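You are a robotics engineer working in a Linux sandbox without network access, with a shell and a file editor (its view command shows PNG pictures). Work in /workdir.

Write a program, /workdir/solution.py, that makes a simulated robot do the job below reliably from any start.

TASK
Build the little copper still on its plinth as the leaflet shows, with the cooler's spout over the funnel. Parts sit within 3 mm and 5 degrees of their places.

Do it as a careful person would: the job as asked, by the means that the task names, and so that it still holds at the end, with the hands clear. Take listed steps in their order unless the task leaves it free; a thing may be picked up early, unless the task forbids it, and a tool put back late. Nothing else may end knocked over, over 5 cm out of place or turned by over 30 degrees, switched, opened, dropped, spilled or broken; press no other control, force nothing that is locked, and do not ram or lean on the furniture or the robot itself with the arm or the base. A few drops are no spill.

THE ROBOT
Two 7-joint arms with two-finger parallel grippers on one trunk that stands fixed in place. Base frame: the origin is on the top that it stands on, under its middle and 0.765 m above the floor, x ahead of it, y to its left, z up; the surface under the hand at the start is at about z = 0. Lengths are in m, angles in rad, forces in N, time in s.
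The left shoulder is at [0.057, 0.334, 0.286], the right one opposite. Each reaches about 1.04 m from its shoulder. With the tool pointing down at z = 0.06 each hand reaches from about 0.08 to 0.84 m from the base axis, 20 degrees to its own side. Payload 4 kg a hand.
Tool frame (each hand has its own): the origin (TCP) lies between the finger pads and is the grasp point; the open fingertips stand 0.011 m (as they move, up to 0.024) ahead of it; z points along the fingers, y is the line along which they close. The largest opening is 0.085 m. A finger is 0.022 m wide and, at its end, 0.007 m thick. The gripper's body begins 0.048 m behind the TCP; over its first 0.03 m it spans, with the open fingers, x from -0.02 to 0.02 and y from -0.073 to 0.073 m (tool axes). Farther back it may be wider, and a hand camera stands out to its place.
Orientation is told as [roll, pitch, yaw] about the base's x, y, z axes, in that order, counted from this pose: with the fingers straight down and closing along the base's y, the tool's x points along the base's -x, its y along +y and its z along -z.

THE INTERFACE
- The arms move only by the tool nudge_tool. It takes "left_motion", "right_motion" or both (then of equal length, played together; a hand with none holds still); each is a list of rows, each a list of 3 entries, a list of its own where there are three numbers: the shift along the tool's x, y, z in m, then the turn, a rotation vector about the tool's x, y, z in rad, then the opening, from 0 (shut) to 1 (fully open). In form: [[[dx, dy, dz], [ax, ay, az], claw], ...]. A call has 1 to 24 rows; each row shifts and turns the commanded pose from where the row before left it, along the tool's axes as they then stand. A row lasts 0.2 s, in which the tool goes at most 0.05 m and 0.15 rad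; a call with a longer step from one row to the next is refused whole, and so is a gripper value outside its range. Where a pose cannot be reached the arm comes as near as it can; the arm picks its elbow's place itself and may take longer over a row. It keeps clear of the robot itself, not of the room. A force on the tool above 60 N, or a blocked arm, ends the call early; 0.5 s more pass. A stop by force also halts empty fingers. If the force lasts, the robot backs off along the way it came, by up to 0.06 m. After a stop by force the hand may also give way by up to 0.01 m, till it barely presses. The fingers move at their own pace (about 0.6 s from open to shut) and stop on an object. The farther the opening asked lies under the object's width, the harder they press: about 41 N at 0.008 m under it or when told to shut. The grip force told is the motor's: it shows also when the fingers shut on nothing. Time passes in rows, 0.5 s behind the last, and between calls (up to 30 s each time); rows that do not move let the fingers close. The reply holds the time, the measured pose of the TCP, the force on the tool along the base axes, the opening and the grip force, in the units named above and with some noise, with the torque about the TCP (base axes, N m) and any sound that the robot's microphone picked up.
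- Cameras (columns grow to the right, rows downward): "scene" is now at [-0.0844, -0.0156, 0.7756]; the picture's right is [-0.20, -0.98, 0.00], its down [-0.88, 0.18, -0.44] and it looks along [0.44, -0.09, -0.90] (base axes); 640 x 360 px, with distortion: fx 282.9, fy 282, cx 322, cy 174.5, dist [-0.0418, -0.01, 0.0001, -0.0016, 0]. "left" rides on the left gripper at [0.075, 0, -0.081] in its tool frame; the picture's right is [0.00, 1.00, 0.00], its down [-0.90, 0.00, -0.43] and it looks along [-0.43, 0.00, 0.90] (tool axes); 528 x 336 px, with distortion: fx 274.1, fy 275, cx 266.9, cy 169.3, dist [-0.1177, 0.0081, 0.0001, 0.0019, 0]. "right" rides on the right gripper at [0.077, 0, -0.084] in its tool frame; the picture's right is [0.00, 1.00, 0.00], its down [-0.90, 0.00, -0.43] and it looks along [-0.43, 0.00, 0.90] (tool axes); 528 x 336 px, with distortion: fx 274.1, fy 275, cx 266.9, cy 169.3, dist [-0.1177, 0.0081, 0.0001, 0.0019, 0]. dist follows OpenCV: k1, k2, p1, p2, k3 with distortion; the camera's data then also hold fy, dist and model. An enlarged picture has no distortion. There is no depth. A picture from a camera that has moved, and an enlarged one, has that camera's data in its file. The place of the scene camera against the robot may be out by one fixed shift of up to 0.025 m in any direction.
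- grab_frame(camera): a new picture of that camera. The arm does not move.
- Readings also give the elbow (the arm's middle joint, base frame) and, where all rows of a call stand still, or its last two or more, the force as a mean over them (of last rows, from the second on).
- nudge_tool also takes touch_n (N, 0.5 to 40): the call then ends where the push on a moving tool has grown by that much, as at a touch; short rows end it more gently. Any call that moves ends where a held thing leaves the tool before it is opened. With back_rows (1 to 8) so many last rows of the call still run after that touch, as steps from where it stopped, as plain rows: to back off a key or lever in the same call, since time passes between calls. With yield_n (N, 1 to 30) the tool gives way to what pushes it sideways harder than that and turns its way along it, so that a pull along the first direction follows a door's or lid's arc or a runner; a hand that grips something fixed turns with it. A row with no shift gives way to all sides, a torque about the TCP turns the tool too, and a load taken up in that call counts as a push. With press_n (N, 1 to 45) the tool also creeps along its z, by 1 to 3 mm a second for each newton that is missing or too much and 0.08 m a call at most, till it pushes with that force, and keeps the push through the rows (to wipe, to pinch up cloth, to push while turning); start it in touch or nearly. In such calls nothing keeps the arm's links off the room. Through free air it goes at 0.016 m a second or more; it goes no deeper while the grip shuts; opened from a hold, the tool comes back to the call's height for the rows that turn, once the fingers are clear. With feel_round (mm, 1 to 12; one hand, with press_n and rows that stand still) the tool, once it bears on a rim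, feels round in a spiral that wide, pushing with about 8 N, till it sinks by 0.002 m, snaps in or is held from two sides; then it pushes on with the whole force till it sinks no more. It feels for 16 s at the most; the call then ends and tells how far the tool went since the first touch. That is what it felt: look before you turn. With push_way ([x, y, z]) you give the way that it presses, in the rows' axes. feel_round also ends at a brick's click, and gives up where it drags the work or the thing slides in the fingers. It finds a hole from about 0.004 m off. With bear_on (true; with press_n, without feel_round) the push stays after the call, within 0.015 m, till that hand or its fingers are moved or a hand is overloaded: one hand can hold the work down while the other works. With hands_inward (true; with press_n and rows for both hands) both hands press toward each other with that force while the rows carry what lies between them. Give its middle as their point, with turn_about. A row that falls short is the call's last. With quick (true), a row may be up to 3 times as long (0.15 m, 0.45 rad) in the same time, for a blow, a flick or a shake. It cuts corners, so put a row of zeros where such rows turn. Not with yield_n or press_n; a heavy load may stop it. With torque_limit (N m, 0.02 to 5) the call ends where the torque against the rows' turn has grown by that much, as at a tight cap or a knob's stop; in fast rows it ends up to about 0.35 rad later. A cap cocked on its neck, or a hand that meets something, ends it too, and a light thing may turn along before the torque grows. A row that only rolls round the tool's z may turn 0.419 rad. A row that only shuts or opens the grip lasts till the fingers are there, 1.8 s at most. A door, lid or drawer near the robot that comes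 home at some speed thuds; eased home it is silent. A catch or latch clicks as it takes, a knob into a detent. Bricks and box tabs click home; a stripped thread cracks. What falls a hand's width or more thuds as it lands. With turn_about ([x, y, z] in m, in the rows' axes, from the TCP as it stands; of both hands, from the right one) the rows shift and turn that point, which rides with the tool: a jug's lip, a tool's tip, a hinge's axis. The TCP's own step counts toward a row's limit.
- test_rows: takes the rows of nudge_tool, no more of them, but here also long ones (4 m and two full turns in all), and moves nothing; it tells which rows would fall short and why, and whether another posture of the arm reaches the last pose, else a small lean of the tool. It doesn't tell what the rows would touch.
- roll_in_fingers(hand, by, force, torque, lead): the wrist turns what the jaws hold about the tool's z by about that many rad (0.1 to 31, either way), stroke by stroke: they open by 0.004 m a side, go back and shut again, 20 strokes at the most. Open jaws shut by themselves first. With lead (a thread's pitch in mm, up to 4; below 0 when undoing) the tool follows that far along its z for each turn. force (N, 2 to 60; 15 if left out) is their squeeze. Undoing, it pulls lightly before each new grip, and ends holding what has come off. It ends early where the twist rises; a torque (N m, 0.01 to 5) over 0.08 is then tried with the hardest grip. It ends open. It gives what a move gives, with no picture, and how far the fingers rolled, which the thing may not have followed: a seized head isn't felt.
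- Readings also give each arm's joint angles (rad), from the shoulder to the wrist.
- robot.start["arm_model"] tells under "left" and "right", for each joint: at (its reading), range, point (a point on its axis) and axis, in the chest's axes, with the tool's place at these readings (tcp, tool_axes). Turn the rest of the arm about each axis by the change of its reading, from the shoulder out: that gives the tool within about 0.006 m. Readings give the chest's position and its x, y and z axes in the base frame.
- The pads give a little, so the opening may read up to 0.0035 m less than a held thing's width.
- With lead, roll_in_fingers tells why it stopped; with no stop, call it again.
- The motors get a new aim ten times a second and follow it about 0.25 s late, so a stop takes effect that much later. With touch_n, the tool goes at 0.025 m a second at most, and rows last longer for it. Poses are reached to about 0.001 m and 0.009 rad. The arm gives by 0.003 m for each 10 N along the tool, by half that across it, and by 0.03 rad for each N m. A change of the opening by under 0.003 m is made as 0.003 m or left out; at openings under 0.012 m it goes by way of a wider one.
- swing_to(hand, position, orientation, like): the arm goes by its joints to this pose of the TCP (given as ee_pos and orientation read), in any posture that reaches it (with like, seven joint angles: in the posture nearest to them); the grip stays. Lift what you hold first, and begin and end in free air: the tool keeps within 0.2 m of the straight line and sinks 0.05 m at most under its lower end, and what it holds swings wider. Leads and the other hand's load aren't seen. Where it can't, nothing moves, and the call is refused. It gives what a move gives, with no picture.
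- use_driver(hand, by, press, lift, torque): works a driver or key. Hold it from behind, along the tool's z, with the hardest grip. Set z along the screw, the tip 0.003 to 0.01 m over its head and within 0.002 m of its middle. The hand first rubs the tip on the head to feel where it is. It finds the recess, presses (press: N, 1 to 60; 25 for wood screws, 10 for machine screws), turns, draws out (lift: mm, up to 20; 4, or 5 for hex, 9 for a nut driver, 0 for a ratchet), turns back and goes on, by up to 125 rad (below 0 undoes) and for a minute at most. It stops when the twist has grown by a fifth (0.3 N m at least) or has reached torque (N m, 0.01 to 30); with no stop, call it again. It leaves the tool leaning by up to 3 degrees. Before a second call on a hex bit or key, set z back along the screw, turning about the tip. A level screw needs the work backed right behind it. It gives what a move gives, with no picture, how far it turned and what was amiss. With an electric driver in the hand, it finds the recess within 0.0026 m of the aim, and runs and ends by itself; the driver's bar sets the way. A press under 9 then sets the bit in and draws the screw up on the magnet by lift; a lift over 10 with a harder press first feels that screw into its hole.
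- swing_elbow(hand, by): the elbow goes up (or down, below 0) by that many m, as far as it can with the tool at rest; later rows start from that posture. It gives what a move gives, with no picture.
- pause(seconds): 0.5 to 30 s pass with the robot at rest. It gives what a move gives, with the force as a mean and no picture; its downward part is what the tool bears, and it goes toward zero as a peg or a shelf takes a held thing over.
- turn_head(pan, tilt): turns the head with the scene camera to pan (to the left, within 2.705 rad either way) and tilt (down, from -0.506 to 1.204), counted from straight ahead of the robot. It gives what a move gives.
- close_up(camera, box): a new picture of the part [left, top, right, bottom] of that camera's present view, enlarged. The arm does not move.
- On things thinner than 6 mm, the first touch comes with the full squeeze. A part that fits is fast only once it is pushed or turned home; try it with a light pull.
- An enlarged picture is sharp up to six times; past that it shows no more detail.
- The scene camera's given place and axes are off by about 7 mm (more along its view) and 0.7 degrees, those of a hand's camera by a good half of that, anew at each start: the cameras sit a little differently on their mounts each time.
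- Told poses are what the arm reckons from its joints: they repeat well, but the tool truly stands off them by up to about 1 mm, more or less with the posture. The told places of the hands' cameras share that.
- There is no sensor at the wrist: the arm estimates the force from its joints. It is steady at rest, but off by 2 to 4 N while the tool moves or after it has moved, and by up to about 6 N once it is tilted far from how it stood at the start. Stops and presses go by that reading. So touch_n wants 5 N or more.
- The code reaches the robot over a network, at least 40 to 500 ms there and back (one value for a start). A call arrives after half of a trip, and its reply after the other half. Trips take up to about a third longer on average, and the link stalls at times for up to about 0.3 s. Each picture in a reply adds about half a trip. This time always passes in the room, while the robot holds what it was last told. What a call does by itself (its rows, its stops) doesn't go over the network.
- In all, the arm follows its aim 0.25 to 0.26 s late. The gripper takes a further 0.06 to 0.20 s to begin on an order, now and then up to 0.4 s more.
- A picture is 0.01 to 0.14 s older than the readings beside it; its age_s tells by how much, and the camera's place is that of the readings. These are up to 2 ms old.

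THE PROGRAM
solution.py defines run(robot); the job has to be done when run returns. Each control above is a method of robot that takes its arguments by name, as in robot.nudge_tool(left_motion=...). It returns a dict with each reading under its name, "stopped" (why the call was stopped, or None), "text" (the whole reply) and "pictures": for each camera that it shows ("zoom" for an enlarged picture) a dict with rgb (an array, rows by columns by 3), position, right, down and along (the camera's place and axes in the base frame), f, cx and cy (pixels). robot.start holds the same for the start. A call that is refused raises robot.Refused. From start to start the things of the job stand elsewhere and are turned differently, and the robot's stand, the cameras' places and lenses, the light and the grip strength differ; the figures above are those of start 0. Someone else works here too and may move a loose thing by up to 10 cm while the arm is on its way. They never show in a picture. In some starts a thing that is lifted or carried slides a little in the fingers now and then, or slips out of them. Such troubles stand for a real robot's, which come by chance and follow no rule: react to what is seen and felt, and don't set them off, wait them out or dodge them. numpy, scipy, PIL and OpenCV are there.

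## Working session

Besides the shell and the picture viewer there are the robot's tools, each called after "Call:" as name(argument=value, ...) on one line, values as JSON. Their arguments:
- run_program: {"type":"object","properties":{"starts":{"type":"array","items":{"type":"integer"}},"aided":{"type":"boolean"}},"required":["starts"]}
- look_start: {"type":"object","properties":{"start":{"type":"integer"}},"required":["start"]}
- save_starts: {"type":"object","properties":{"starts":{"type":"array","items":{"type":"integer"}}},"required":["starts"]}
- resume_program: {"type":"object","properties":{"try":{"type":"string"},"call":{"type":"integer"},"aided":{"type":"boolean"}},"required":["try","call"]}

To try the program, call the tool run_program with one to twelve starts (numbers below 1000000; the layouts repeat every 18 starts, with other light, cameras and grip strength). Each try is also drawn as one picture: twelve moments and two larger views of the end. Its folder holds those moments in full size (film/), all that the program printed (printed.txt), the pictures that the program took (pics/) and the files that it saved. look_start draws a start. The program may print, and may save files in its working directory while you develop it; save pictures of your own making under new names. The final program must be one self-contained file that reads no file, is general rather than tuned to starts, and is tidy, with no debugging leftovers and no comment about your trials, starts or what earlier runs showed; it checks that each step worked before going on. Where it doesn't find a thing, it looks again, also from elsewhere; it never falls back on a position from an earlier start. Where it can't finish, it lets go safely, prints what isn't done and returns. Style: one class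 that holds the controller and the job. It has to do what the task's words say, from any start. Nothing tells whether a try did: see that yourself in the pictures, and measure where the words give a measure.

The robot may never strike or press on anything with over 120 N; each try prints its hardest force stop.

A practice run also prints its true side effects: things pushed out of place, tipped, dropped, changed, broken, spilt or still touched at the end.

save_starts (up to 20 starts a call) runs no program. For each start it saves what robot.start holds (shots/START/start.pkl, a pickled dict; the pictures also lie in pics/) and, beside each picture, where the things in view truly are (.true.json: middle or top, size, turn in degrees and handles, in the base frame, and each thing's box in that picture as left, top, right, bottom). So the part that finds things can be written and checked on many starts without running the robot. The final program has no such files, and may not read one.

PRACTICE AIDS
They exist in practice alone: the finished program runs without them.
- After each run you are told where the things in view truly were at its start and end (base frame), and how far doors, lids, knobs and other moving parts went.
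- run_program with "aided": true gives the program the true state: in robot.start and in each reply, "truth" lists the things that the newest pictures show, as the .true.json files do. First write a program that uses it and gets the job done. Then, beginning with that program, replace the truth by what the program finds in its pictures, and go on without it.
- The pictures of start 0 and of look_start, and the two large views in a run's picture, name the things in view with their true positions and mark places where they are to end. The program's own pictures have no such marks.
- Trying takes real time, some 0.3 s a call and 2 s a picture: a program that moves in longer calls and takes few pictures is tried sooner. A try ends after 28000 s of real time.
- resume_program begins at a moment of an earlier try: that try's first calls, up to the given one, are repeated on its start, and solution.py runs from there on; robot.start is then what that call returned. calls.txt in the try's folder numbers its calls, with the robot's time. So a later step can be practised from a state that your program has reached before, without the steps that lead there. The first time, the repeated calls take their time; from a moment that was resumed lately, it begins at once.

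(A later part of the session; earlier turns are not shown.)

```bash
cd /workdir; cat dev/p0_head.py dev/p1*.py dev/p2*.py
```

```text
"""Builds the little copper still on its plinth, in the order of its leaflet.

Every thing is described by a model of its shape. The hand cameras find it by
fitting the model's visible edges to their pictures; the same models serve to
plan grips and paths that touch nothing else. Lengths in the tables are in mm,
all others in m. A pose is a 4 x 4 matrix in the robot's base frame.
"""
from collections import Counter
from contextlib import suppress
from functools import cache
from itertools import chain, product
from types import SimpleNamespace as Record

import cv2
import numpy as np
from scipy import ndimage
from scipy.spatial import ConvexHull, cKDTree
from scipy.spatial.transform import Rotation

MM = 0.001
DEG = np.pi / 180
UP = np.array([0.0, 0.0, 1.0])


# ---------------------------------------------------------------- geometry

def unit(v):
    return v / np.maximum(np.linalg.norm(v, axis=-1, keepdims=True), 1e-12)


def pose_of(position=(0, 0, 0), turn=(0, 0, 0)):
    """The pose with this position, turned by a rotation vector."""
    pose = np.eye(4)
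    pose[:3, :3] = Rotation.from_rotvec(np.array(turn, float)).as_matrix()
    pose[:3, 3] = position
    return pose


def spun(angle):
    return pose_of(turn=UP * angle)


def shifted(pose, by):
    out = pose.copy()
    out[..., :3, 3] += by
    return out


def to_world(pose, points):
    """Points of a pose's frame in the frame above it; poses may be stacked."""
    points = np.asarray(points)
    if pose.ndim == 2:
        return points @ pose[:3, :3].T + pose[:3, 3]
    return points @ np.swapaxes(pose[:, :3, :3], 1, 2) + pose[:, None, :3, 3]


def to_local(pose, points):
    return (points - pose[:3, 3]) @ pose[:3, :3]


def twisted(pose, twist, pivot):
    """The pose shifted by twist[:3] and turned by twist[3:] about a point."""
    return pose_of(pivot + twist[:3], twist[3:]) @ shifted(pose, -pivot)


def turn_between(a, b):
    """The rotation vector that takes pose a's axes to pose b's."""
    return Rotation.from_matrix(b[:3, :3] @ a[:3, :3].T).as_rotvec()


def angle_between(u, v):
    return np.arccos(np.clip(np.sum(unit(u) * unit(v), axis=-1), -1, 1))


def heading(pose):
    return np.arctan2(pose[1, 0], pose[0, 0])


def wrapped(angle):
    return (angle + np.pi) % (2 * np.pi) - np.pi


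def resampled(line, step):
    """Evenly spaced points along a polyline."""
    run = np.r_[0, np.cumsum(np.linalg.norm(np.diff(line, axis=0), axis=1))]
    at = np.linspace(0, run[-1], max(2, int(np.ceil(run[-1] / step)) + 1))
    return np.stack([np.interp(at, run, c) for c in line.T], axis=1)


# ------------------------------------------------------------------ bodies
# A body gives its signed distance from points, the edges that it shows to an
# eye (points with tangents), and points on its surface.

EDGE_STEP = 1.5 * MM
CREASE = 39 * DEG


def table_distance(table, low, cell, points):
    """Looks distances up in a grid, and extends it beyond its border."""
    at = (points - low) / cell
    inside = np.clip(at, 0, np.array(table.shape) - 1)
    near = table[tuple(np.moveaxis((inside + 0.5).astype(np.intp), -1, 0))]
    at -= inside
    beyond = np.einsum("...i,...i", at, at) * cell ** 2
    return np.where(beyond > 0, np.sqrt(near ** 2 + beyond), near)


def lathe(outline, at=(0, 0, 0), marks=()):
    """A turned body. The outline (radius, height) runs outward along the
    bottom, up the outside and back; marks are corners where the colour changes."""
    corner, at = np.array(outline, float) * MM, np.array(at, float) * MM
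    side = np.roll(corner, -1, axis=0) - corner
    after = unit(np.c_[side[:, 1], -side[:, 0]])
    before = np.roll(after, 1, axis=0)
    bend = np.arctan2(before[:, 0] * after[:, 1] - before[:, 1] * after[:, 0],
                      np.sum(before * after, axis=1))
    sharp = np.abs(bend) > CREASE
    sharp[list(marks)] = True

    counts = np.ceil(2 * np.pi * corner[:, 0] / EDGE_STEP).astype(int)
    ring = np.repeat(np.arange(len(corner)), counts)
    angle = np.concatenate([np.arange(n) * 2 * np.pi / max(n, 1) for n in counts])
    radial = np.c_[np.cos(angle), np.sin(angle), 0 * angle]
    circles = radial * corner[ring, :1] + UP * corner[ring, 1:]

    counts = np.round(np.linalg.norm(side, axis=1) / EDGE_STEP).astype(int) * (after[:, 0] > 0.05)
    wall = np.repeat(np.arange(len(corner)), counts)
    share = np.concatenate([(np.arange(n) + 0.5) / max(n, 1) for n in counts])
    flank = corner[wall] + side[wall] * share[:, None]

    cell, low = 0.25 * MM, np.array([0, corner[:, 1].min() - 0.04])
    size = np.ceil((corner.max(axis=0) + 0.04 - low) / cell).astype(int)
    solid = np.zeros(size, np.uint8)
    cv2.fillPoly(solid, [np.round((corner - low)[:, ::-1] / cell).astype(np.int32)], 1)
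    table = cell * np.where(solid, 1 - ndimage.distance_transform_edt(solid),
                            ndimage.distance_transform_edt(1 - solid)).astype(np.float32)

    def distance(points):
        p = points - at
        return table_distance(table, low, cell, np.stack([np.hypot(p[..., 0], p[..., 1]), p[..., 2]], -1))

    def edges(eye):
        eye = eye - at
        sight = np.c_[radial @ eye - corner[ring, 0], eye[2] - corner[ring, 1]]
        faces = [np.sum(sight * n[ring], axis=1) > 0 for n in (before, after)]
        shown = np.where(bend[ring] > 0, (faces[0] != faces[1]) | (sharp[ring] & faces[0]),
                         sharp[ring] & faces[0] & faces[1])
        points, tangents = [circles[shown]], [np.cross(UP, radial[shown])]
        n = after[wall]
        graze = (n[:, 0] * flank[:, 0] - n[:, 1] * (eye[2] - flank[:, 1])) / (n[:, 0] * np.hypot(*eye[:2]) + 1e-9)
        shown = np.abs(graze) < 1
        for sign in (-1, 1):
            a = np.arctan2(eye[1], eye[0]) + sign * np.arccos(graze[shown])
            out = np.c_[np.cos(a), np.sin(a), 0 * a]
            points.append(out * flank[shown, :1] + UP * flank[shown, 1:])
            tangents.append(UP * n[shown, :1] - out * n[shown, 1:])
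        return np.vstack(points) + at, np.vstack(tangents)

    line = np.vstack([corner, resampled(corner, 5 * MM)])
    skin = [[r * np.cos(a), r * np.sin(a), z] for r, z in line
            for a in np.linspace(0, 2 * np.pi, 4 * int(1 + r / (3.5 * MM)), endpoint=False)]
    return Record(distance=distance, edges=edges, skin=np.array(skin) + at)


def bezier(*controls):
    """Points on the Bezier curve of these control points."""
    points, share = np.array(controls, float)[:, None], np.linspace(0, 1, 33)[:, None]
    while len(points) > 1:
        points = points[:-1] * (1 - share) + points[1:] * share
    return points[0]


def tube(course, radius):
    """A round tube along a polyline."""
    centre, radius = resampled(np.array(course, float) * MM, EDGE_STEP), radius * MM
    along = unit(np.gradient(centre, axis=0))

    cell, low = 1.0 * MM, centre.min(axis=0) - 0.018
    size = np.ceil((centre.max(axis=0) + 0.018 - low) / cell).astype(int)
    grid = low + cell * np.moveaxis(np.indices(size), 0, -1)
    table = np.array([cKDTree(centre).query(sheet)[0] - radius + 0.3 * cell for sheet in grid], np.float32)

    def edges(eye):
        sight = unit(eye - centre)
        shown = np.abs(np.sum(sight * along, axis=1)) < 0.9
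        across = radius * unit(np.cross(along, sight))[shown]
        return np.vstack([centre[shown] + across, centre[shown] - across]), np.vstack([along[shown]] * 2)

    a = unit(np.cross(along, [0.1, 1.0, 0.1]))
    b = np.cross(along, a)
    skin = np.vstack([(centre + radius * way)[::4] for way in (a, -a, b, -b)])
    return Record(distance=lambda points: table_distance(table, low, cell, points), edges=edges, skin=skin)


def block(low, high, step=4, shows_edges=True):
    """A box; it shows the edges of its top, and its skin has this spacing."""
    low, high = np.array(low, float) * MM, np.array(high, float) * MM
    (x0, y0, _), (x1, y1, z) = low, high
    corner = np.array([[x0, y0, z], [x1, y0, z], [x1, y1, z], [x0, y1, z], [x0, y0, z]])
    sides = [resampled(corner[i:i + 2], step * MM)[1:-1] for i in range(4)] if shows_edges else [np.zeros((0, 3))]
    points = np.vstack(sides)
    tangents = np.vstack([np.zeros_like(s) + unit(corner[i + 1] - corner[i]) for i, s in enumerate(sides)])

    def distance(p):
        out = np.maximum(low - p, p - high)
        far = np.maximum(out, 0)
        return np.sqrt(np.einsum("...i,...i", far, far)) + np.minimum(out.max(axis=-1), 0)

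    ticks = [np.linspace(a, b, 2 + int((b - a) / (step * MM))) for a, b in zip(low, high)]
    grid = np.stack(np.meshgrid(*ticks), -1).reshape(-1, 3)
    return Record(distance=distance, edges=lambda eye: (points, tangents), skin=grid[distance(grid) > -1e-6])


def placed(body, pose):
    """A body put at a pose in its thing's frame."""
    def edges(eye):
        points, tangents = body.edges(to_local(pose, eye))
        return to_world(pose, points), tangents @ pose[:3, :3].T

    return Record(distance=lambda points: body.distance(to_local(pose, points)), edges=edges, skin=to_world(pose, body.skin))


def shape_of(*bodies, **traits):
    """Bodies joined into the shape of one thing."""
    skin = np.vstack([b.skin for b in bodies])
    low, high = skin.min(axis=0), skin.max(axis=0)
    centre = (low + high) / 2
    traits = {"round": len(bodies) == 1, "templates": {}, "grips": [], "grip_frames": [np.eye(4)] * 2, "slack": 3.5 * MM, "telltale": None, **traits}
    return Record(bodies=bodies, skin=skin, low=low, high=high, centre=centre,
                  reach=np.linalg.norm(skin - centre, axis=1).max(), **traits)


def posed(shape, axes, centre):
    """The pose that gives a shape these axes and this centre."""
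    return np.vstack([np.c_[axes, centre - axes @ shape.centre], [0, 0, 0, 1]])


def distance_to(shape, points):
    return np.min([body.distance(points) for body in shape.bodies], axis=0)


def hidden_by(shape, pose, points, eye, step, depth):
    """Which points the shape hides from the eye, by more than this depth."""
    points, eye = to_local(pose, points), to_local(pose, eye)
    sight = unit(eye - points) + 1e-9
    walls = (shape.low + depth - points) / sight, (shape.high - depth - points) / sight
    first = np.maximum(np.minimum(*walls).max(axis=1), step)
    last = np.minimum(np.maximum(*walls).min(axis=1), np.linalg.norm(eye - points, axis=1))
    near = np.flatnonzero(last > first)
    hidden = np.zeros(len(points), bool)
    if len(near):
        count = int((last - first)[near].max() / step) + 2
        way = np.linspace(first[near], last[near], count, axis=1)
        probes = points[near, None] + way[..., None] * sight[near, None]
        hidden[near] = distance_to(shape, probes).min(axis=1) < -depth
    return hidden


def visible_edges(shape, eye):
    """The edge points and tangents that an eye in the shape's frame sees."""
    points, tangents = (np.vstack(x) for x in zip(*[body.edges(eye) for body in shape.bodies]))
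    shown = ~hidden_by(shape, np.eye(4), points, eye, 1.0 * MM, 0.2 * MM)
    return points[shown], tangents[shown]


# ------------------------------------------------------------ model fitting
# A view is a picture with its camera's pose (x right, y down, z along), the
# products of its colour gradients, and the things that may hide others in it.

EDGE_CONTRAST = 0.012
POINTS_ALIKE = 8
MAX_ZOOM = 2.2
FLOORS = (0, 8 * MM, 22 * MM)  # the table, a tray's mat, the plinth
MOUNT_SPREAD = [4 * MM, 4 * MM, 8 * MM, 0.007, 0.007, 0.007]
ARM_SPREAD = [0.4 * MM] * 3 + [0.001] * 3


def camera_pose(picture):
    axes = Rotation.from_matrix(np.array([picture["right"], picture["down"], picture["along"]]).T)
    return pose_of(picture["position"], axes.as_rotvec())


def zoom_box(lens, camera, points):
    """The box of a camera's picture that holds these points, in the picture's own proportions."""
    size = np.array(lens["rgb"].shape[1::-1])
    local = to_local(camera, points)
    flat = np.clip(local[:, :2] / np.maximum(local[:, 2:], 0.02), -1.2, 1.2)
    square = np.sum(flat ** 2, axis=1, keepdims=True)
    pixels = lens["f"] * flat * (1 + lens["dist"][0] * square + lens["dist"][1] * square ** 2) + [lens["cx"], lens["cy"]]
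    low, high = np.clip(pixels.min(axis=0) - 12, 0, size), np.clip(pixels.max(axis=0) + 12, 0, size)
    half = size / 2 * max(*((high - low) / size), 1 / MAX_ZOOM)
    middle = np.clip((low + high) / 2, half, size - half)
    return np.round(np.r_[middle - half, middle + half]).astype(int).tolist()


def view_of(picture, camera, **more):
    rgb = cv2.GaussianBlur(picture["rgb"].astype(np.float32), (0, 0), 0.7)
    gx, gy = (cv2.Scharr(rgb, cv2.CV_32F, *way) / 32 for way in ((1, 0), (0, 1)))
    light = cv2.GaussianBlur(rgb.mean(axis=2), (0, 0), 5) + 40
    tensor = np.dstack([(a * b).mean(axis=2) for a, b in ((gx, gx), (gx, gy), (gy, gy))]) / light[..., None] ** 2
    more = {"blockers": [], "response": None, **more}
    return Record(rgb=picture["rgb"], tensor=tensor, camera=camera, f=picture["f"],
                  middle=np.array([picture["cx"], picture["cy"]]), size=np.array(rgb.shape[1::-1]), **more)


def project(view, points):
    """Pixels and depths of points in a view."""
    p = to_local(view.camera, points)
    depth = np.maximum(p[..., 2], 1e-3)
    return view.f * p[..., :2] / depth[..., None] + view.middle, depth


def in_frame(view, pixels, border=3):
    return np.all((pixels > border) & (pixels < view.size - 1 - border), axis=-1)


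def expected_edges(view, shape, pose, others=()):
    """The shape's edge points that the view should show, with their tangents."""
    eye = view.camera[:3, 3]
    pixel, depth = project(view, to_world(pose, shape.centre))
    if depth < 0.03 or not in_frame(view, pixel, -view.f * shape.reach / depth):
        return np.zeros((0, 3)), np.zeros((0, 3))
    points, tangents = visible_edges(shape, to_local(pose, eye))
    points, tangents = to_world(pose, points), tangents @ pose[:3, :3].T
    shown = in_frame(view, project(view, points)[0])
    sight = to_world(pose, shape.centre) - eye
    for other, where, depth in [*view.blockers, *((s, p, 0.4 * MM) for s, p in others)]:
        offset = to_world(where, other.centre) - eye
        offset -= sight * min(offset @ sight / (sight @ sight), 1)
        if offset @ offset < (shape.reach + other.reach) ** 2:
            shown[shown] = ~hidden_by(other, where, points[shown], eye, 2.5 * MM, depth)
    return points[shown], tangents[shown]


def edge_evidence(view, points, tangents, reach):
    """Searches the picture across each expected edge, this far either way.

    Gives the offsets (m) and strengths (0 to 1) of the edges met, how a shift
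    of the point moves it across its edge, and the size of a pixel there."""
    pixels, depth = project(view, points)
    along = unit(project(view, points + 1e-4 * tangents)[0] - pixels)
    across = np.c_[-along[:, 1], along[:, 0]]
    scale = depth / view.f
    half = int(reach / np.median(scale)) + 4
    ticks = np.arange(-half, half + 1)
    where = (pixels[:, None] + ticks[:, None] * across[:, None]).astype(np.float32)
    xx, xy, yy = np.moveaxis(cv2.remap(view.tensor, where, None, cv2.INTER_CUBIC), -1, 0)
    nx, ny = across[:, :1], across[:, 1:]
    square = np.maximum(xx * nx * nx + 2 * xy * nx * ny + yy * ny * ny, 0)
    slope = np.sqrt(square)
    left, right = np.roll(slope, 1, axis=1), np.roll(slope, -1, axis=1)
    peak = (slope > left) & (slope >= right) & (square > 0.8 * (xx + yy))
    peak[:, [0, -1]] = False
    sharp = slope - ndimage.grey_opening(slope, size=(1, 9))
    strength = peak * sharp ** 2 / (sharp ** 2 + EDGE_CONTRAST ** 2)
    offset = (ticks + peak * 0.5 * (right - left) / np.maximum(2 * slope - left - right, 1e-9)) * scale[:, None]
    best = np.argsort(-strength, axis=1)[:, :6]
    slant = -np.sum(across * (pixels - view.middle), axis=1) / view.f
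    normal = np.c_[across, slant] @ view.camera[:3, :3].T
    return np.take_along_axis(offset, best, 1), np.take_along_axis(strength, best, 1), normal, scale


def gather_evidence(views, shape, pose, others, reach):
    """The edge evidence of all views, or None if they show too little of the shape."""
    found = []
    for view in views:
        points, tangents = expected_edges(view, shape, pose, others)
        if len(points) > 5:
            found.append((*edge_evidence(view, points, tangents, reach), points))
    if not found:
        return None
    offset, strength, normal, scale, points = (np.concatenate(x) for x in zip(*found))
    pivot = to_world(pose, shape.centre)
    arm = np.cross(points - pivot, normal)
    if shape.telltale:  # its spin is read from that piece alone
        arm -= np.outer(arm @ pose[:3, 2], pose[:3, 2])
    return Record(offset=offset, strength=strength, scale=scale, pivot=pivot, lever=np.c_[normal, arm])


def nearest_edges(evidence, moved, tolerance):
    """For each point, the offset and the weight of the edge that suits it best."""
    spread = np.maximum(tolerance, 0.7 * evidence.scale)[:, None]
    weight = evidence.strength * np.exp(-0.5 * ((evidence.offset - moved[:, None]) / spread) ** 2)
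    best = weight.argmax(axis=1)[:, None]
    return np.take_along_axis(evidence.offset, best, 1)[:, 0], weight.max(axis=1)


def search_twist(evidence, spread, reach):
    """The twist that lays most of the expected edges on real ones, by sampling."""
    rng = np.random.default_rng(0)
    use = rng.permutation(len(evidence.scale))[:500]
    ticks = np.linspace(-reach, reach, 81)
    gap = ticks[:, None] - evidence.offset[use, None]
    lever, rows = evidence.lever[use] * 40 / reach, np.arange(len(use)) * 81
    best = np.zeros((1, 6))
    for shrink in (1.0, 0.5, 0.25, 0.12):
        tolerance = np.maximum(0.2 * reach * shrink, 0.7 * evidence.scale[use])[:, None, None]
        field = (evidence.strength[use, None] * np.exp(-0.5 * (gap / tolerance) ** 2)).max(axis=2)
        field[:, [0, -1]] = 0
        tries = np.vstack([best, rng.choice(best, 800) + rng.normal(size=(800, 6)) * spread * shrink])
        cells = np.clip(tries @ lever.T + 40.5, 0, 80).astype(np.intp)
        best = tries[np.argsort(-field.ravel()[cells + rows].sum(axis=1))[:12]]
    return best[0]


def fit_pose(views, shape, pose, shift, turn, others=(), rounds=2):
    """Fits a pose that is good to about this shift (m) and turn (rad) to the views.

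    The result's support is the share of the expected edges that was found."""
    spread = np.r_[np.ones(3) * shift, np.ones(3) * turn]
    prior, done = np.diag(1 / spread ** 2), np.zeros(6)
    for step in range(rounds + 2):
        searching = step < rounds
        scope = spread * 0.4 ** step
        reach = max(searching * (2 * scope[:3].max() + scope[3:].max() * shape.reach), 1.2 * MM)
        evidence = gather_evidence(views, shape, pose, others, reach)
        if evidence is None:
            return Record(pose=pose, support=0.0, count=0)
        twist = search_twist(evidence, scope, reach) if searching else np.zeros(6)
        for tolerance in (0.4 * MM, 0.3 * MM, 0.2 * MM, 0.2 * MM):
            offset, weight = nearest_edges(evidence, evidence.lever @ twist, tolerance)
            weighted = evidence.lever.T * weight / (POINTS_ALIKE * np.maximum(evidence.scale, 0.3 * MM) ** 2)
            information = weighted @ evidence.lever
            twist = np.linalg.solve(information + prior, weighted @ offset - prior @ done)
        pose, done = twisted(pose, twist, evidence.pivot), done + twist
    weight = nearest_edges(evidence, evidence.lever @ twist, 0.3 * MM)[1]
    return Record(pose=pose, support=weight.mean(), count=len(weight), covariance=np.linalg.inv(information + prior))


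def fit_resting(views, shape, pose, shift, turn, others):
    """Fits a loose part. It is taken to rest on the floor that it is close to,
    and to stand upright if that suits the views as well."""
    def on_floor(pose, tilt):
        lowest = to_world(pose, shape.skin)[:, 2].min()
        floor = min(FLOORS, key=lambda z: abs(z - lowest))
        sink = (lowest - floor) * (abs(lowest - floor) < 3.5 * MM)
        sight = views[-1].camera[:3, 3] - to_world(pose, shape.centre)
        pose = shifted(pose, -sink * (sight / sight[2] if len(views) == 1 else UP))
        return fit_pose(views, shape, pose, [1.2 * MM, 1.2 * MM, 0.05 * MM if sink else 1.2 * MM], [tilt, tilt, 0.03], others)

    fit = on_floor(fit_pose(views, shape, pose, shift, turn, others).pose, 0.02)
    if angle_between(fit.pose[:3, 2], UP) > 35 * DEG:
        return fit
    top = np.r_[shape.centre[:2], 0.8 * shape.high[2]]
    upright = on_floor(pose_of(to_world(fit.pose, top), UP * heading(fit.pose)) @ pose_of(-top), 0.001)
    return upright if upright.support > fit.support - (0.1 if angle_between(pose[:3, 2], UP) < 0.5 * DEG else 0.03) else fit


def fit_held(view, shape, pose):
    """Fits a held part's pose in the tool's frame. One picture says little about
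    its distance, so that is mostly kept, unless the part has slid in the fingers."""
    to_tool = np.linalg.inv(view.tool)
    blockers = [(other, to_tool @ where, depth) for other, where, depth in view.fingers]
    view = Record(**{**vars(view), "camera": to_tool @ view.camera, "blockers": blockers})
    fit = fit_pose([view], shape, pose, np.array([1.2, 0.6, 0.8]) * MM, [0.01, 0.025, 0.01])
    slid = fit_pose([view], shape, pose, np.array([4, 1, 6]) * MM, [0.03, 0.15, 0.06], rounds=3)
    rise = (to_world(slid.pose, shape.centre) - to_world(pose, shape.centre)) @ to_tool[:3, 2]
    if slid.support > fit.support + (0.06 if rise < 1 * MM else 0.2):
        return slid
    centre = to_world(fit.pose, shape.centre)
    sight = unit(centre - view.camera[:3, 3])
    gap = (centre - to_world(pose, shape.centre)) @ sight
    fit.pose = shifted(fit.pose, -sight * np.clip(0.7 * gap, -MM, MM))
    return fit


def calibrate(views, shape, pose):
    """Finds how far each camera sits off its told mount, from the views of a shape
    that stands level on the table. Turns the views' cameras to suit, and gives
    the corrections and the shape's pose."""
    corrections = {view.hand: np.eye(4) for view in views}
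    hands = list(corrections)
    prior = np.diag(np.r_[0.02, 0.02, 0.2 * MM, 0.001, 0.001, 0.1, MOUNT_SPREAD * len(hands)] ** -2.0)
    done = np.zeros(len(prior))
    for shift, turn, rounds in ((6 * MM, 0.02, 3), (2 * MM, 0.01, 1)):
        pivot, terms = to_world(pose, shape.centre), []
        for view in views:
            fit = fit_pose([view], shape, pose, shift, turn, rounds=rounds)
            if fit.support > 0.45 and fit.count > 300:
                axes, eye, first = view.camera[:3, :3], view.camera[:3, 3], 6 + 6 * hands.index(view.hand)
                slope = np.eye(6, len(prior))
                slope[:, first:first + 6] = -np.block([[axes, np.cross(axes.T, pivot - eye).T], [0 * axes, axes]])
                gap = np.r_[to_world(fit.pose, shape.centre) - pivot, turn_between(pose, fit.pose)]
                terms.append((slope, gap, np.linalg.inv(fit.covariance + np.diag(np.square(ARM_SPREAD)))))
        trust = np.ones(len(terms))
        for _ in range(6):
            step = np.linalg.solve(prior + sum(t * a.T @ w @ a for t, (a, b, w) in zip(trust, terms)),
                                   sum(t * a.T @ w @ b for t, (a, b, w) in zip(trust, terms)) - prior @ done)
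            trust = [1 / (1 + (a @ step - b) @ w @ (a @ step - b) / 12) for a, b, w in terms]
        pose, done = twisted(pose, step[:6], pivot), done + step
        for hand, twist in zip(hands, step[6:].reshape(-1, 2, 3)):
            corrections[hand] = corrections[hand] @ pose_of(*twist)
            for view in views:
                view.camera = view.camera @ pose_of(*twist * (view.hand == hand))
    return corrections, pose, sum(trust)
```

```bash
cd /workdir; cat dev/p3*.py dev/p4*.py
```

```text
# ----------------------------------------------------------------- the kit
# A part's frame has its origin under its middle and z up, as it stands in the
# still. grips lists the cylinders (foot, top, radius) that the pads may hold,
# and slack is how far its height in the fingers may be off.

def turned_part(outline, grips, marks=()):
    return shape_of(lathe(outline, marks=marks), grips=grips)


def coil_shape():
    angle = np.linspace(0, 10 * np.pi, 81)
    helix = np.c_[22 * np.cos(angle), 22 * np.sin(angle), 3.3 + 8.8 * angle / (2 * np.pi)]
    link = [(22, 0, 46.7), (14.2, 9.5, 51.8), (0, 0, 51)]
    socket = lathe([(0, 50), (3.8, 50), (9.6, 59.5), (9.6, 74), (7.5, 74), (5.7, 71), (5.7, 60), (0, 60)])
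    return shape_of(socket, tube([*helix, *link[1:]], 2.6), grips=[(60, 74, 9.6), (8, 44, 24.6)],
                    telltale=shape_of(tube(link, 2.4)))


def tub_shape():
    body = lathe([(0, 0), (20, 0), (21.5, 2), (21.5, 7), (29, 7), (29, 67), (26.5, 67), (26.2, 65.5), (26.2, 11), (0, 11)])
    spout = tube(bezier((0, -29, 21.5), (0, -46, 18), (0, -62, 17), (0, -58, 2)), 2.6)
    return shape_of(body, spout, grips=[(30, 67, 29)], telltale=shape_of(spout))


def pipe_shape():
    low_end = lathe([(0, 0), (3.8, 0), (5, 2), (5, 11), (8.5, 11), (8.5, 18), (5.8, 18), (5.8, 22), (0, 22)], at=(70, 0, 0))
    high_end = lathe([(0, 52), (3.8, 52), (5, 54), (5, 63), (8.5, 63), (8.5, 68.5), (8.1, 68.5), (8.1, 83), (5.1, 83),
                      (3.6, 80.5), (3.6, 69), (0, 69)], at=(-70, 0, 0))
    bow = tube(bezier((70, 0, 16), (68.3, 0, 60.5), (-8.3, 0, 92), (-62, 0, 72.5)), 5.7)
    frames = [pose_of((x * MM, 0, z * MM), (0, slope * DEG, 0)) for x, z, slope in ((-8, 76.3, 99), (62.6, 38.5, -32))]
    return shape_of(low_end, high_end, bow, grips=[(-11, 11, 5.7), (-7, 7, 5.7)], grip_frames=frames, slack=6 * MM)


def plinth_shape(outlined):
    rings = [lathe([(r, 0), (r + 4.5, 0), (r + 4.5, 4), (r + 3.45, 6.3), (r + 0.9, 6.3), (r, 4.5)], at=(x, y, 22))
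             for r, x, y in ((20.5, -65, 21), (18.5, 75, 21), (18.5, 75, -37))]
    return shape_of(*rings, block((-130, -70, 0), (130, 70, 22), 1.5 if outlined else 10, shows_edges=outlined))


def tray_shape(*bushes):
    """A tray with its mat and its bushes (x, y, bore, radius, height)."""
    return shape_of(block((-140, -110, -20), (140, 110, 7.9), 6), block((-132, -102, 0), (132, 102, 8), 6),
                    *[lathe([(bore, 0), (radius, 0), (radius, height), (bore + 1.5, height), (bore, height - 2)], at=(x, y, 8))
                      for x, y, bore, radius, height in bushes])


SHAPES = {
    "lamp": turned_part([(0, 0), (18.5, 0), (20, 2), (20, 18), (16, 22), (9, 22), (7.5, 19.7), (7.5, 11.5), (0, 11.5)],
                        [(7, 18, 20)]),
    "flask": turned_part([(0, 0), (16.5, 0), (18, 2), (18, 30), (9.5, 37.5), (9.5, 50), (7.5, 50), (5.5, 47), (5.5, 37.5),
                          (0, 37.5)], [(12, 30, 18), (38, 50, 9.5)]),
    "wick": turned_part([(0, 0), (5.5, 0), (7, 2), (7, 10), (12, 10), (12, 19), (3, 21), (3, 28), (2, 29), (0, 29)],
                        [(10, 19, 12)]),
    "funnel": turned_part([(0, 0), (4, 0), (5, 2), (5, 12), (9, 12), (16, 20), (16, 29), (14.4, 29), (14.4, 23), (12.5, 20),
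                           (0, 14)], [(20, 29, 16), (2, 12, 5)]),
    "stove": turned_part([(26.5, 0), (29, 0), (29, 53), (26.5, 53), (25.5, 51.5), (25.5, 1.5)], [(20, 53, 29)]),
    "pedestal": turned_part([(0, 0), (16.5, 0), (18, 2), (18, 12), (11, 17), (11, 60), (26, 68), (26, 73), (26, 80), (23, 80),
                             (22, 78.5), (22, 72.5), (0, 72.5)], [(68, 80, 26), (20, 58, 11)], marks=[7]),
    "boiler": turned_part([(0, 0), (23.5, 0), (25, 2), (25, 7), (33, 7), (41.5, 17), (45, 27), (45.6, 30), (45, 33), (42, 44),
                           (36.5, 50), (29, 57.5), (23, 57.5), (23, 73), (21.6, 75), (19.7, 75), (19.7, 55), (30, 45),
                           (0, 45)], [(58, 73, 23), (0.5, 7, 25)]),
    "tub": tub_shape(),
    "seal": turned_part([(24.5, 0), (28, 0), (28, 9), (24.5, 9), (23.5, 7.5), (23.5, 1.5)], [(0, 9, 28)]),
    "coil": coil_shape(),
    "column": turned_part([(24.5, 0), (27, 0), (27, 46), (24.5, 46), (23.5, 44.5), (23.5, 1.5)], [(16, 46, 27)]),
    "basket": turned_part([(0, 0), (21, 0), (22.5, 2.3), (22.5, 24.8), (21, 24.8), (21, 24.4), (6, 24.4), (6, 49), (4, 51),
                           (0, 51)], [(36, 49, 6), (3, 24, 22.5)]),
    "head": turned_part([(19.3, 0), (21.7, 0), (23, 2), (23, 7), (26, 7), (29, 12), (29, 21), (28.5, 25), (23, 33.5),
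                         (14.5, 40.5), (9.6, 46), (9.6, 59), (7.7, 59), (5.7, 56), (5.7, 45), (25, 24), (19.3, 7)],
                        [(46, 59, 9.6), (12, 22, 29)], marks=[10]),
    "pipe": pipe_shape(),
    "thermometer": turned_part([(0, 0), (2, 0), (3, 2), (3, 13), (12, 13), (13, 14), (13, 23), (0, 23)], [(14, 23, 13), (2, 13, 3)]),
    "plinth": plinth_shape(outlined=False),
    "boiler tray": tray_shape((-110, -4, 7.5, 12, 10), (-35, -2, 3.5, 8, 13)),
    "cooler tray": tray_shape((-110, 6, 5.5, 10, 12), (115, 70, 5.5, 10, 63), (115, -70, 5.5, 10, 11)),
    "leaflet": shape_of(placed(block((0, -210, -4), (302, 210, 0), 10), pose_of((0, 0, 4.5 * MM), (0, -60 * DEG, 0))),
                        block((5, -210, 0), (190, 210, 4), 30, shows_edges=False)),
}
COLOURS = {
    "lamp": (140, 97, 58), "flask": (90, 90, 138), "wick": (180, 168, 166), "funnel": (192, 170, 158),
    "stove": (62, 52, 50), "pedestal": (126, 79, 55), "boiler": (152, 71, 43), "tub": (125, 46, 26),
    "seal": (190, 180, 173), "coil": (113, 94, 83), "column": (88, 45, 33), "basket": (118, 100, 133),
    "head": (139, 67, 46), "pipe": (144, 86, 51), "thermometer": (172, 162, 160),
}
OUTLINED_PLINTH = plinth_shape(outlined=True)
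PLINTH_REGION = np.array([0.15, -0.25]), np.array([0.45, 0.25])
REVERSIBLE = ("stove", "seal", "column")
FLAT_ENDED = ("lamp", "flask", "tub", *REVERSIBLE)
RESTING_TILTS = {  # degrees at which a part can be left on the table; from some it then sinks onto its side or face
    **dict.fromkeys(COLOURS, (0, 90, 180)), "wick": (0, 58, 90, 135), "funnel": (59, 90, 110), "pedestal": (0, 83, 180),
    "boiler": (0, 123), "seal": (0, 45), "basket": (0, 90, 124), "head": (0, 119, 180), "pipe": (90, -90),
    "thermometer": (52, 90, 102),
}
PIPE_STAND = pose_of((115 * MM, 0, 8 * MM), UP * -90 * DEG)  # in the bushes of the cooler tray
FURNITURE = {  # where to look for its centre
    "boiler tray": ((0.2, 0.08), (0.42, 0.46)),
    "cooler tray": ((0.2, -0.46), (0.42, -0.08)),
    "leaflet": ((0.46, -0.22), (0.7, 0.22)),
}

# The parts in the leaflet's order: how far each slides in, then the things that
# take it, each with a point of its own and the point of the part that meets it.
FOOT = (0, 0, 0)
SEATS = {
    "lamp": (7, ("plinth", (-65, 21, 22), FOOT)),
    "flask": (7, ("plinth", (75, -37, 22), FOOT)),
    "wick": (10, ("lamp", (0, 0, 22), (0, 0, 10))),
    "funnel": (12, ("flask", (0, 0, 50), (0, 0, 12))),
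    "stove": (41, ("plinth", (-65, 21, 22), FOOT)),
    "pedestal": (7, ("plinth", (75, 21, 22), FOOT)),
    "boiler": (7, ("stove", (0, 0, 53), (0, 0, 7))),
    "tub": (7, ("pedestal", (0, 0, 80), (0, 0, 7))),
    "seal": (18, ("boiler", (0, 0, 57.5), FOOT)),
    "coil": (57, ("tub", (0, 0, 11), FOOT)),
    "column": (9, ("boiler", (0, 0, 66.5), FOOT)),
    "basket": (38, ("column", (0, 0, 8.5), FOOT)),
    "head": (7, ("column", (0, 0, 46), (0, 0, 7))),
    "pipe": (11, ("head", (0, 0, 59), (-70, 0, 63)), ("coil", (0, 0, 74), (70, 0, 11))),
    "thermometer": (13, ("pipe", (-70, 0, 83), (0, 0, 13))),
}

# ------------------------------------------------------------------ search
# Templates of a shape's edges are slid over the pictures, each laid onto one
# level plane, a tile of the table at a time.

CELL, TILE = 2 * MM, 16
TABLE = np.array([0.04, -0.54]), np.array([0.62, 0.54])
WHOLE_TABLE = np.array([-0.06, -0.56]), np.array([0.7, 0.56])
BINS, TEMPLATE_POINTS, SIGHT_STEP = 8, 72, 10 * DEG
PLAUSIBLE, CERTAIN = 0.33, 0.47
STAGES = (False, 5 * MM), (True, 5 * MM), (True, 24 * MM)  # whether fallen, and on what height


def edge_response(view):
    """For each pixel and direction, how much more (in percent) than by chance an edge runs close by."""
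    if view.response is None:
        xx, xy, yy = np.moveaxis(view.tensor, -1, 0)
        angle, slope = 0.5 * np.arctan2(2 * xy, xx - yy), np.sqrt(0.5 * (xx + yy + np.hypot(xx - yy, 2 * xy)))
        rows, columns = np.indices(slope.shape, np.float32)
        beside = [cv2.remap(slope, columns + k * np.cos(angle), rows + k * np.sin(angle), cv2.INTER_LINEAR) for k in (-1, 1)]
        strength = (slope >= np.maximum(*beside)) * slope ** 2 / (slope ** 2 + (2 * EDGE_CONTRAST) ** 2)
        layers = []
        for k in range(BINS):
            match = strength * np.sin(angle - k * np.pi / BINS).astype(np.float32) ** 16
            near = cv2.GaussianBlur(cv2.dilate(match, np.ones((3, 3))), (0, 0), 1.0)
            layers.append(near - cv2.blur(near, (31, 31)))
        view.response = np.round(100 * np.array(layers)).astype(np.int8)
    return view.response


def templates(shape, eyes):
    """Samples of the shape's edges (point, tangent) for eyes given from its centre."""
    def template(polar, azimuth):
        if (polar, azimuth) not in shape.templates:
            if shape.round and azimuth:
                found = template(polar, 0) @ spun(azimuth * SIGHT_STEP)[:3, :3].T
            else:
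                sight = Rotation.from_euler("yz", [polar * SIGHT_STEP + 0.01, azimuth * SIGHT_STEP]).apply(UP)
                found = np.stack(visible_edges(shape, shape.centre + 0.35 * sight), axis=1)
                found = np.resize(np.random.default_rng(0).permutation(found), (TEMPLATE_POINTS, 2, 3)).copy()
            shape.templates[polar, azimuth] = found
        return shape.templates[polar, azimuth]

    steps = np.c_[angle_between(eyes, UP), np.arctan2(eyes[:, 1], eyes[:, 0]) % (2 * np.pi)] / SIGHT_STEP
    return np.array([template(*key) for key in np.round(steps).astype(int).tolist()])


def tilted(tilts):
    """Orientations with these tilts (degrees) toward all sides."""
    angles = [(tilt, way) for tilt in tilts for way in np.linspace(0, 360, 1 + int(26 * np.sin(tilt * DEG)), endpoint=False)]
    return Rotation.from_euler("yz", angles, degrees=True).as_matrix()


def turned(yaws, pitches=(0,), rolls=(0,)):
    """Orientations with all these angles (degrees)."""
    return Rotation.from_euler("xyz", list(product(rolls, pitches, yaws)), degrees=True).as_matrix()


def likely_turns(name, fallen):
    if name == "pipe":
        return turned(range(0, 360, 8), (-12, 0, 12), (-90, -65, 65, 90)) if fallen else turned(range(0, 360, 5))
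    return tilted(range(0, 91 if name in REVERSIBLE else 181, 15) if fallen else (0, 13, 26))


def laid_flat(view, origin, size):
    """A view's edge response, laid onto a level grid of cells that begins at the origin."""
    axes = view.camera[:3, :3].T @ np.c_[[0, CELL, 0], [CELL, 0, 0], origin - view.camera[:3, 3]]
    warp = np.vstack([view.f * axes[:2] + np.outer(view.middle, axes[2]), axes[2]])
    return np.array([cv2.warpPerspective(layer, warp, size[::-1].tolist(), flags=cv2.WARP_INVERSE_MAP | cv2.INTER_LINEAR)
                     for layer in edge_response(view).astype(np.int16)], np.int8)


def search(views, shape, turns, floor, low, high, slack=2):
    """Likely poses of a shape that rests on a floor in one of these orientations,
    the best first. Each picture may disagree by slack cells."""
    heights = floor - ((shape.skin - shape.centre) @ turns[:, 2].T).min(axis=0)
    plane, span, border = heights.mean(), TILE + 2 * slack, int(shape.reach / CELL) + 50
    tiles = np.ceil((high - low) / (CELL * TILE)).astype(int)
    origin, size = low - CELL * (border + slack), tiles * TILE + 2 * border + span
    windows = [np.lib.stride_tricks.sliding_window_view(laid_flat(view, np.r_[origin, plane], size), (span, span), axis=(1, 2))
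               for view in views]
    found = []
    for tile in np.ndindex(*tiles):
        middle = low + CELL * (TILE * np.array(tile) + (TILE - 1) / 2)
        centres = np.c_[np.tile(middle, (len(turns), 1)), heights]
        total, count = np.zeros((len(turns), TILE, TILE)), np.full(len(turns), TEMPLATE_POINTS)
        for view, window in zip(views, windows):
            eye, (pixel, depth) = view.camera[:3, 3], project(view, np.r_[middle, plane])
            if not in_frame(view, pixel, -0.7 * view.f * shape.reach / depth):
                continue
            edges = templates(shape, np.einsum("nij,ni->nj", turns, eye - centres))
            points = (edges[:, :, 0] - shape.centre) @ turns.transpose(0, 2, 1) + centres[:, None]
            seen = project(view, points)[0]
            along = project(view, points + 1e-4 * edges[:, :, 1] @ turns.transpose(0, 2, 1))[0] - seen
            layer = np.round(np.arctan2(along[..., 1], along[..., 0]) * BINS / np.pi).astype(int) % BINS
            ground = eye[:2] + (points[..., :2] - eye[:2]) * (eye[2] - plane) / np.maximum(eye[2] - points[..., 2:], 0.01)
            at = np.clip(np.round((ground - origin) / CELL - (span - 1) / 2).astype(int), 0, size - span)
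            score = window[layer, at[..., 0], at[..., 1]].sum(axis=1, dtype=np.int16)
            loose = cv2.dilate(score.reshape(-1, span), np.ones((2 * slack + 1,) * 2)).reshape(score.shape)
            total += (0.8 * loose + 0.2 * score)[:, slack:slack + TILE, slack:slack + TILE]
            count += in_frame(view, seen).sum(axis=1)
        score = total.max(axis=(1, 2)) / (100 * count)
        for k in np.argsort(-score)[:max(3, 60 // tiles.prod())]:
            place = low + CELL * (TILE * np.array(tile) + np.unravel_index(total[k].argmax(), (TILE, TILE)))
            found.append(Record(pose=posed(shape, turns[k], np.r_[place, heights[k]]), score=score[k]))
    return sorted(found, key=lambda f: -f.score)


def distinct(shape, guesses, count):
    """The best few guesses that differ in place or in direction; a second one at a place counts for less."""
    centres = np.array([to_world(guess.pose, shape.centre) for guess in guesses])
    axes, scores = np.array([guess.pose[:3, 2] for guess in guesses]), np.array([guess.score for guess in guesses])
    kept, least = [], max(0.5 * scores.max(), 0)
    while len(kept) < count and scores[best := scores.argmax()] >= least:
        kept.append(guesses[best])
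        near = np.linalg.norm(centres - centres[best], axis=1) < 0.012
        scores[near] = np.where(angle_between(axes[near], axes[best]) < 18 * DEG, -1, 0.9 * scores[near])
    return kept


def strike_out(views, shape, pose):
    """Keeps later searches off the edges that a known thing accounts for."""
    for view in views:
        mask = np.zeros(view.size[::-1], np.uint8)
        pixels, depth = project(view, to_world(pose, shape.skin) if shape.grips else expected_edges(view, shape, pose)[0])
        shown = in_frame(view, pixels, -10)
        for pixel, radius in zip(pixels[shown].astype(int).tolist(), 3.5 * MM * view.f / depth[shown]):
            cv2.circle(mask, pixel, int(min(radius, 20) + 1), 1, -1)
        edge_response(view)[:, mask > 0] = 0


def best_yaw(views, shape, pose, others=()):
    """The pose spun about its own axis to where its telltale piece is seen, and how clearly."""
    def support(yaw):
        spin = pose @ spun(yaw)
        evidence = gather_evidence(views, shape.telltale, spin, [(shape, spin), *others], 2 * MM)
        return np.sum(nearest_edges(evidence, 0 * evidence.scale, 0.7 * MM)[1] - 0.35) if evidence else 0

    yaws = np.arange(0, 360, 4) * DEG
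    supports = np.array([support(yaw) for yaw in yaws])
    rival = max(supports[np.abs(wrapped(yaws - yaws[supports.argmax()])) > 15 * DEG].max(), 0)
    yaws = yaws[supports.argmax()] + np.arange(-6, 6.1, 0.25) * DEG
    supports = ndimage.gaussian_filter1d([support(yaw) for yaw in yaws], 3)
    return pose @ spun(yaws[supports.argmax()]), supports.max() - rival


def colour_gap(views, name, pose):
    """How far the colour seen at a pose is from the part's own; its brightness may vary widely."""
    shape, seen = SHAPES[name], [COLOURS[name]]
    for view in views:
        points = to_world(pose, shape.skin[::3])
        points = points[in_frame(view, project(view, points)[0])]
        points = points[~hidden_by(shape, pose, points, view.camera[:3, 3], 1.5 * MM, 0.2 * MM)]
        seen.extend(view.rgb[tuple(np.round(project(view, points)[0][:, ::-1]).astype(int).T)])
    ratio = np.log((np.median(seen, axis=0) + 3) / np.add(COLOURS[name], 3))
    return np.linalg.norm(np.r_[ratio - ratio[1], np.clip(abs(ratio[1]) - 0.5, 0, 0.5)])


def plausibility(views, name, fit, known):
    """A fit's support, lessened if it has the wrong colour, floats, sinks in, takes
    another part's place or is mostly hidden."""
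    shape = SHAPES[name]
    points = to_world(fit.pose, shape.skin)
    distances = [(other, distance_to(other, to_local(pose, points))) for other, pose in known]
    gap = min([points[:, 2].min()] + [d.min() for _, d in distances])
    taken = max([0] + [np.mean(d < 1.5 * MM) for other, d in distances if other.grips])
    shown = fit.count / (1 + sum(len(expected_edges(view, shape, fit.pose)[0]) for view in views))
    return (fit.support - 0.4 * max(colour_gap(views, name, fit.pose) - 0.2, 0)
            - 0.03 * max(gap / MM - 2, 3 * (-gap / MM - 2.5), 0) - 2 * max(taken - 0.08, 0) - max(0.5 - shown, 0))


def candidates(views, name, fallen, floor, region, others):
    """Fits of the places where the views may show a loose part."""
    shape = SHAPES[name]
    guesses = distinct(shape, search(views, shape, likely_turns(name, fallen), floor, *region), 6)
    return [fit_pose(views, shape, guess.pose, 3 * MM, 0.15, others) for guess in guesses]


def around(point, reach):
    return point[:2] - reach, point[:2] + reach


def best_nearby(views, name, fit, reach, others):
    """The most plausible of a fit and of the other ways in which the part may lie about there, upside down among them."""
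    def best_of(*fits):
        return max(fits, key=lambda fit: plausibility(views, name, fit, others))

    shape = SHAPES[name]
    lowest, spot = to_world(fit.pose, shape.skin)[:, 2].min(), around(to_world(fit.pose, shape.centre), reach)
    fit = best_of(fit, *candidates(views, name, True, lowest, spot, others))
    turned_over = fit.pose @ pose_of(UP * sum(shape.grips[0][:2]) * MM, (np.pi, 0, 0))
    return best_of(fit, fit_pose(views, shape, turned_over, 2 * MM, 0.1, others))


def identify(views, names, known, refuted, region, stages=STAGES):
    """The fits of those of the named loose parts that the views show in a region. A place counts for
    less if under three views show it or if it was refuted before; doubtful ones wait for the last stage."""
    def rated(name, fit):
        shape, score = SHAPES[name], plausibility(views, name, fit, others)
        unseen = 1 - fit.count / (3 * len(visible_edges(shape, to_local(fit.pose, views[-1].camera[:3, 3]))[0]))
        doubts = sum(alike(shape, fit.pose, pose, 0.03, np.inf) for pose in refuted[name])
        return Record(name=name, fit=fit, score=score - max(unseen, 0) * max(score - PLAUSIBLE + 0.03, 0) - 0.07 * doubts)

    found, pool, others = {}, [], [(SHAPES[name], pose) for name, pose in known.items()]
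    for view in views:
        view.response = None
    for stage in stages:
        for name, pose in known.items():
            if stage[0] or "tray" not in name:  # an upright part may stand in a tray's bush
                strike_out(views, SHAPES[name], pose)
        pool += [rated(name, fit) for name in names if name not in found for fit in candidates(views, name, *stage, region, others)]
        needed = PLAUSIBLE if stage == stages[-1] else CERTAIN
        for best in sorted(pool, key=lambda c: -c.score):
            name, shape = best.name, SHAPES[best.name]
            if name in found or (best := rated(name, best.fit)).score < needed - 0.05:
                continue
            if shape.round and (shape.reach < 25 * MM or best.score < CERTAIN):
                best = rated(name, best_nearby(views, name, best.fit, 15 * MM, others))
            if best.score > needed:
                pose = best_yaw(views, shape, best.fit.pose, others)[0] if shape.telltale else best.fit.pose
                found[name] = Record(pose=fit_resting(views, shape, pose, 1.5 * MM, 0.05, others).pose, score=best.score)
                others.append((shape, found[name].pose))
                strike_out(views, shape, found[name].pose)
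    if 0 < len(found) < len(names):
        known = {**known, **{name: find.pose for name, find in found.items()}}
        found.update(identify(views, [name for name in names if name not in found], known, refuted, region, stages))
    return found
```

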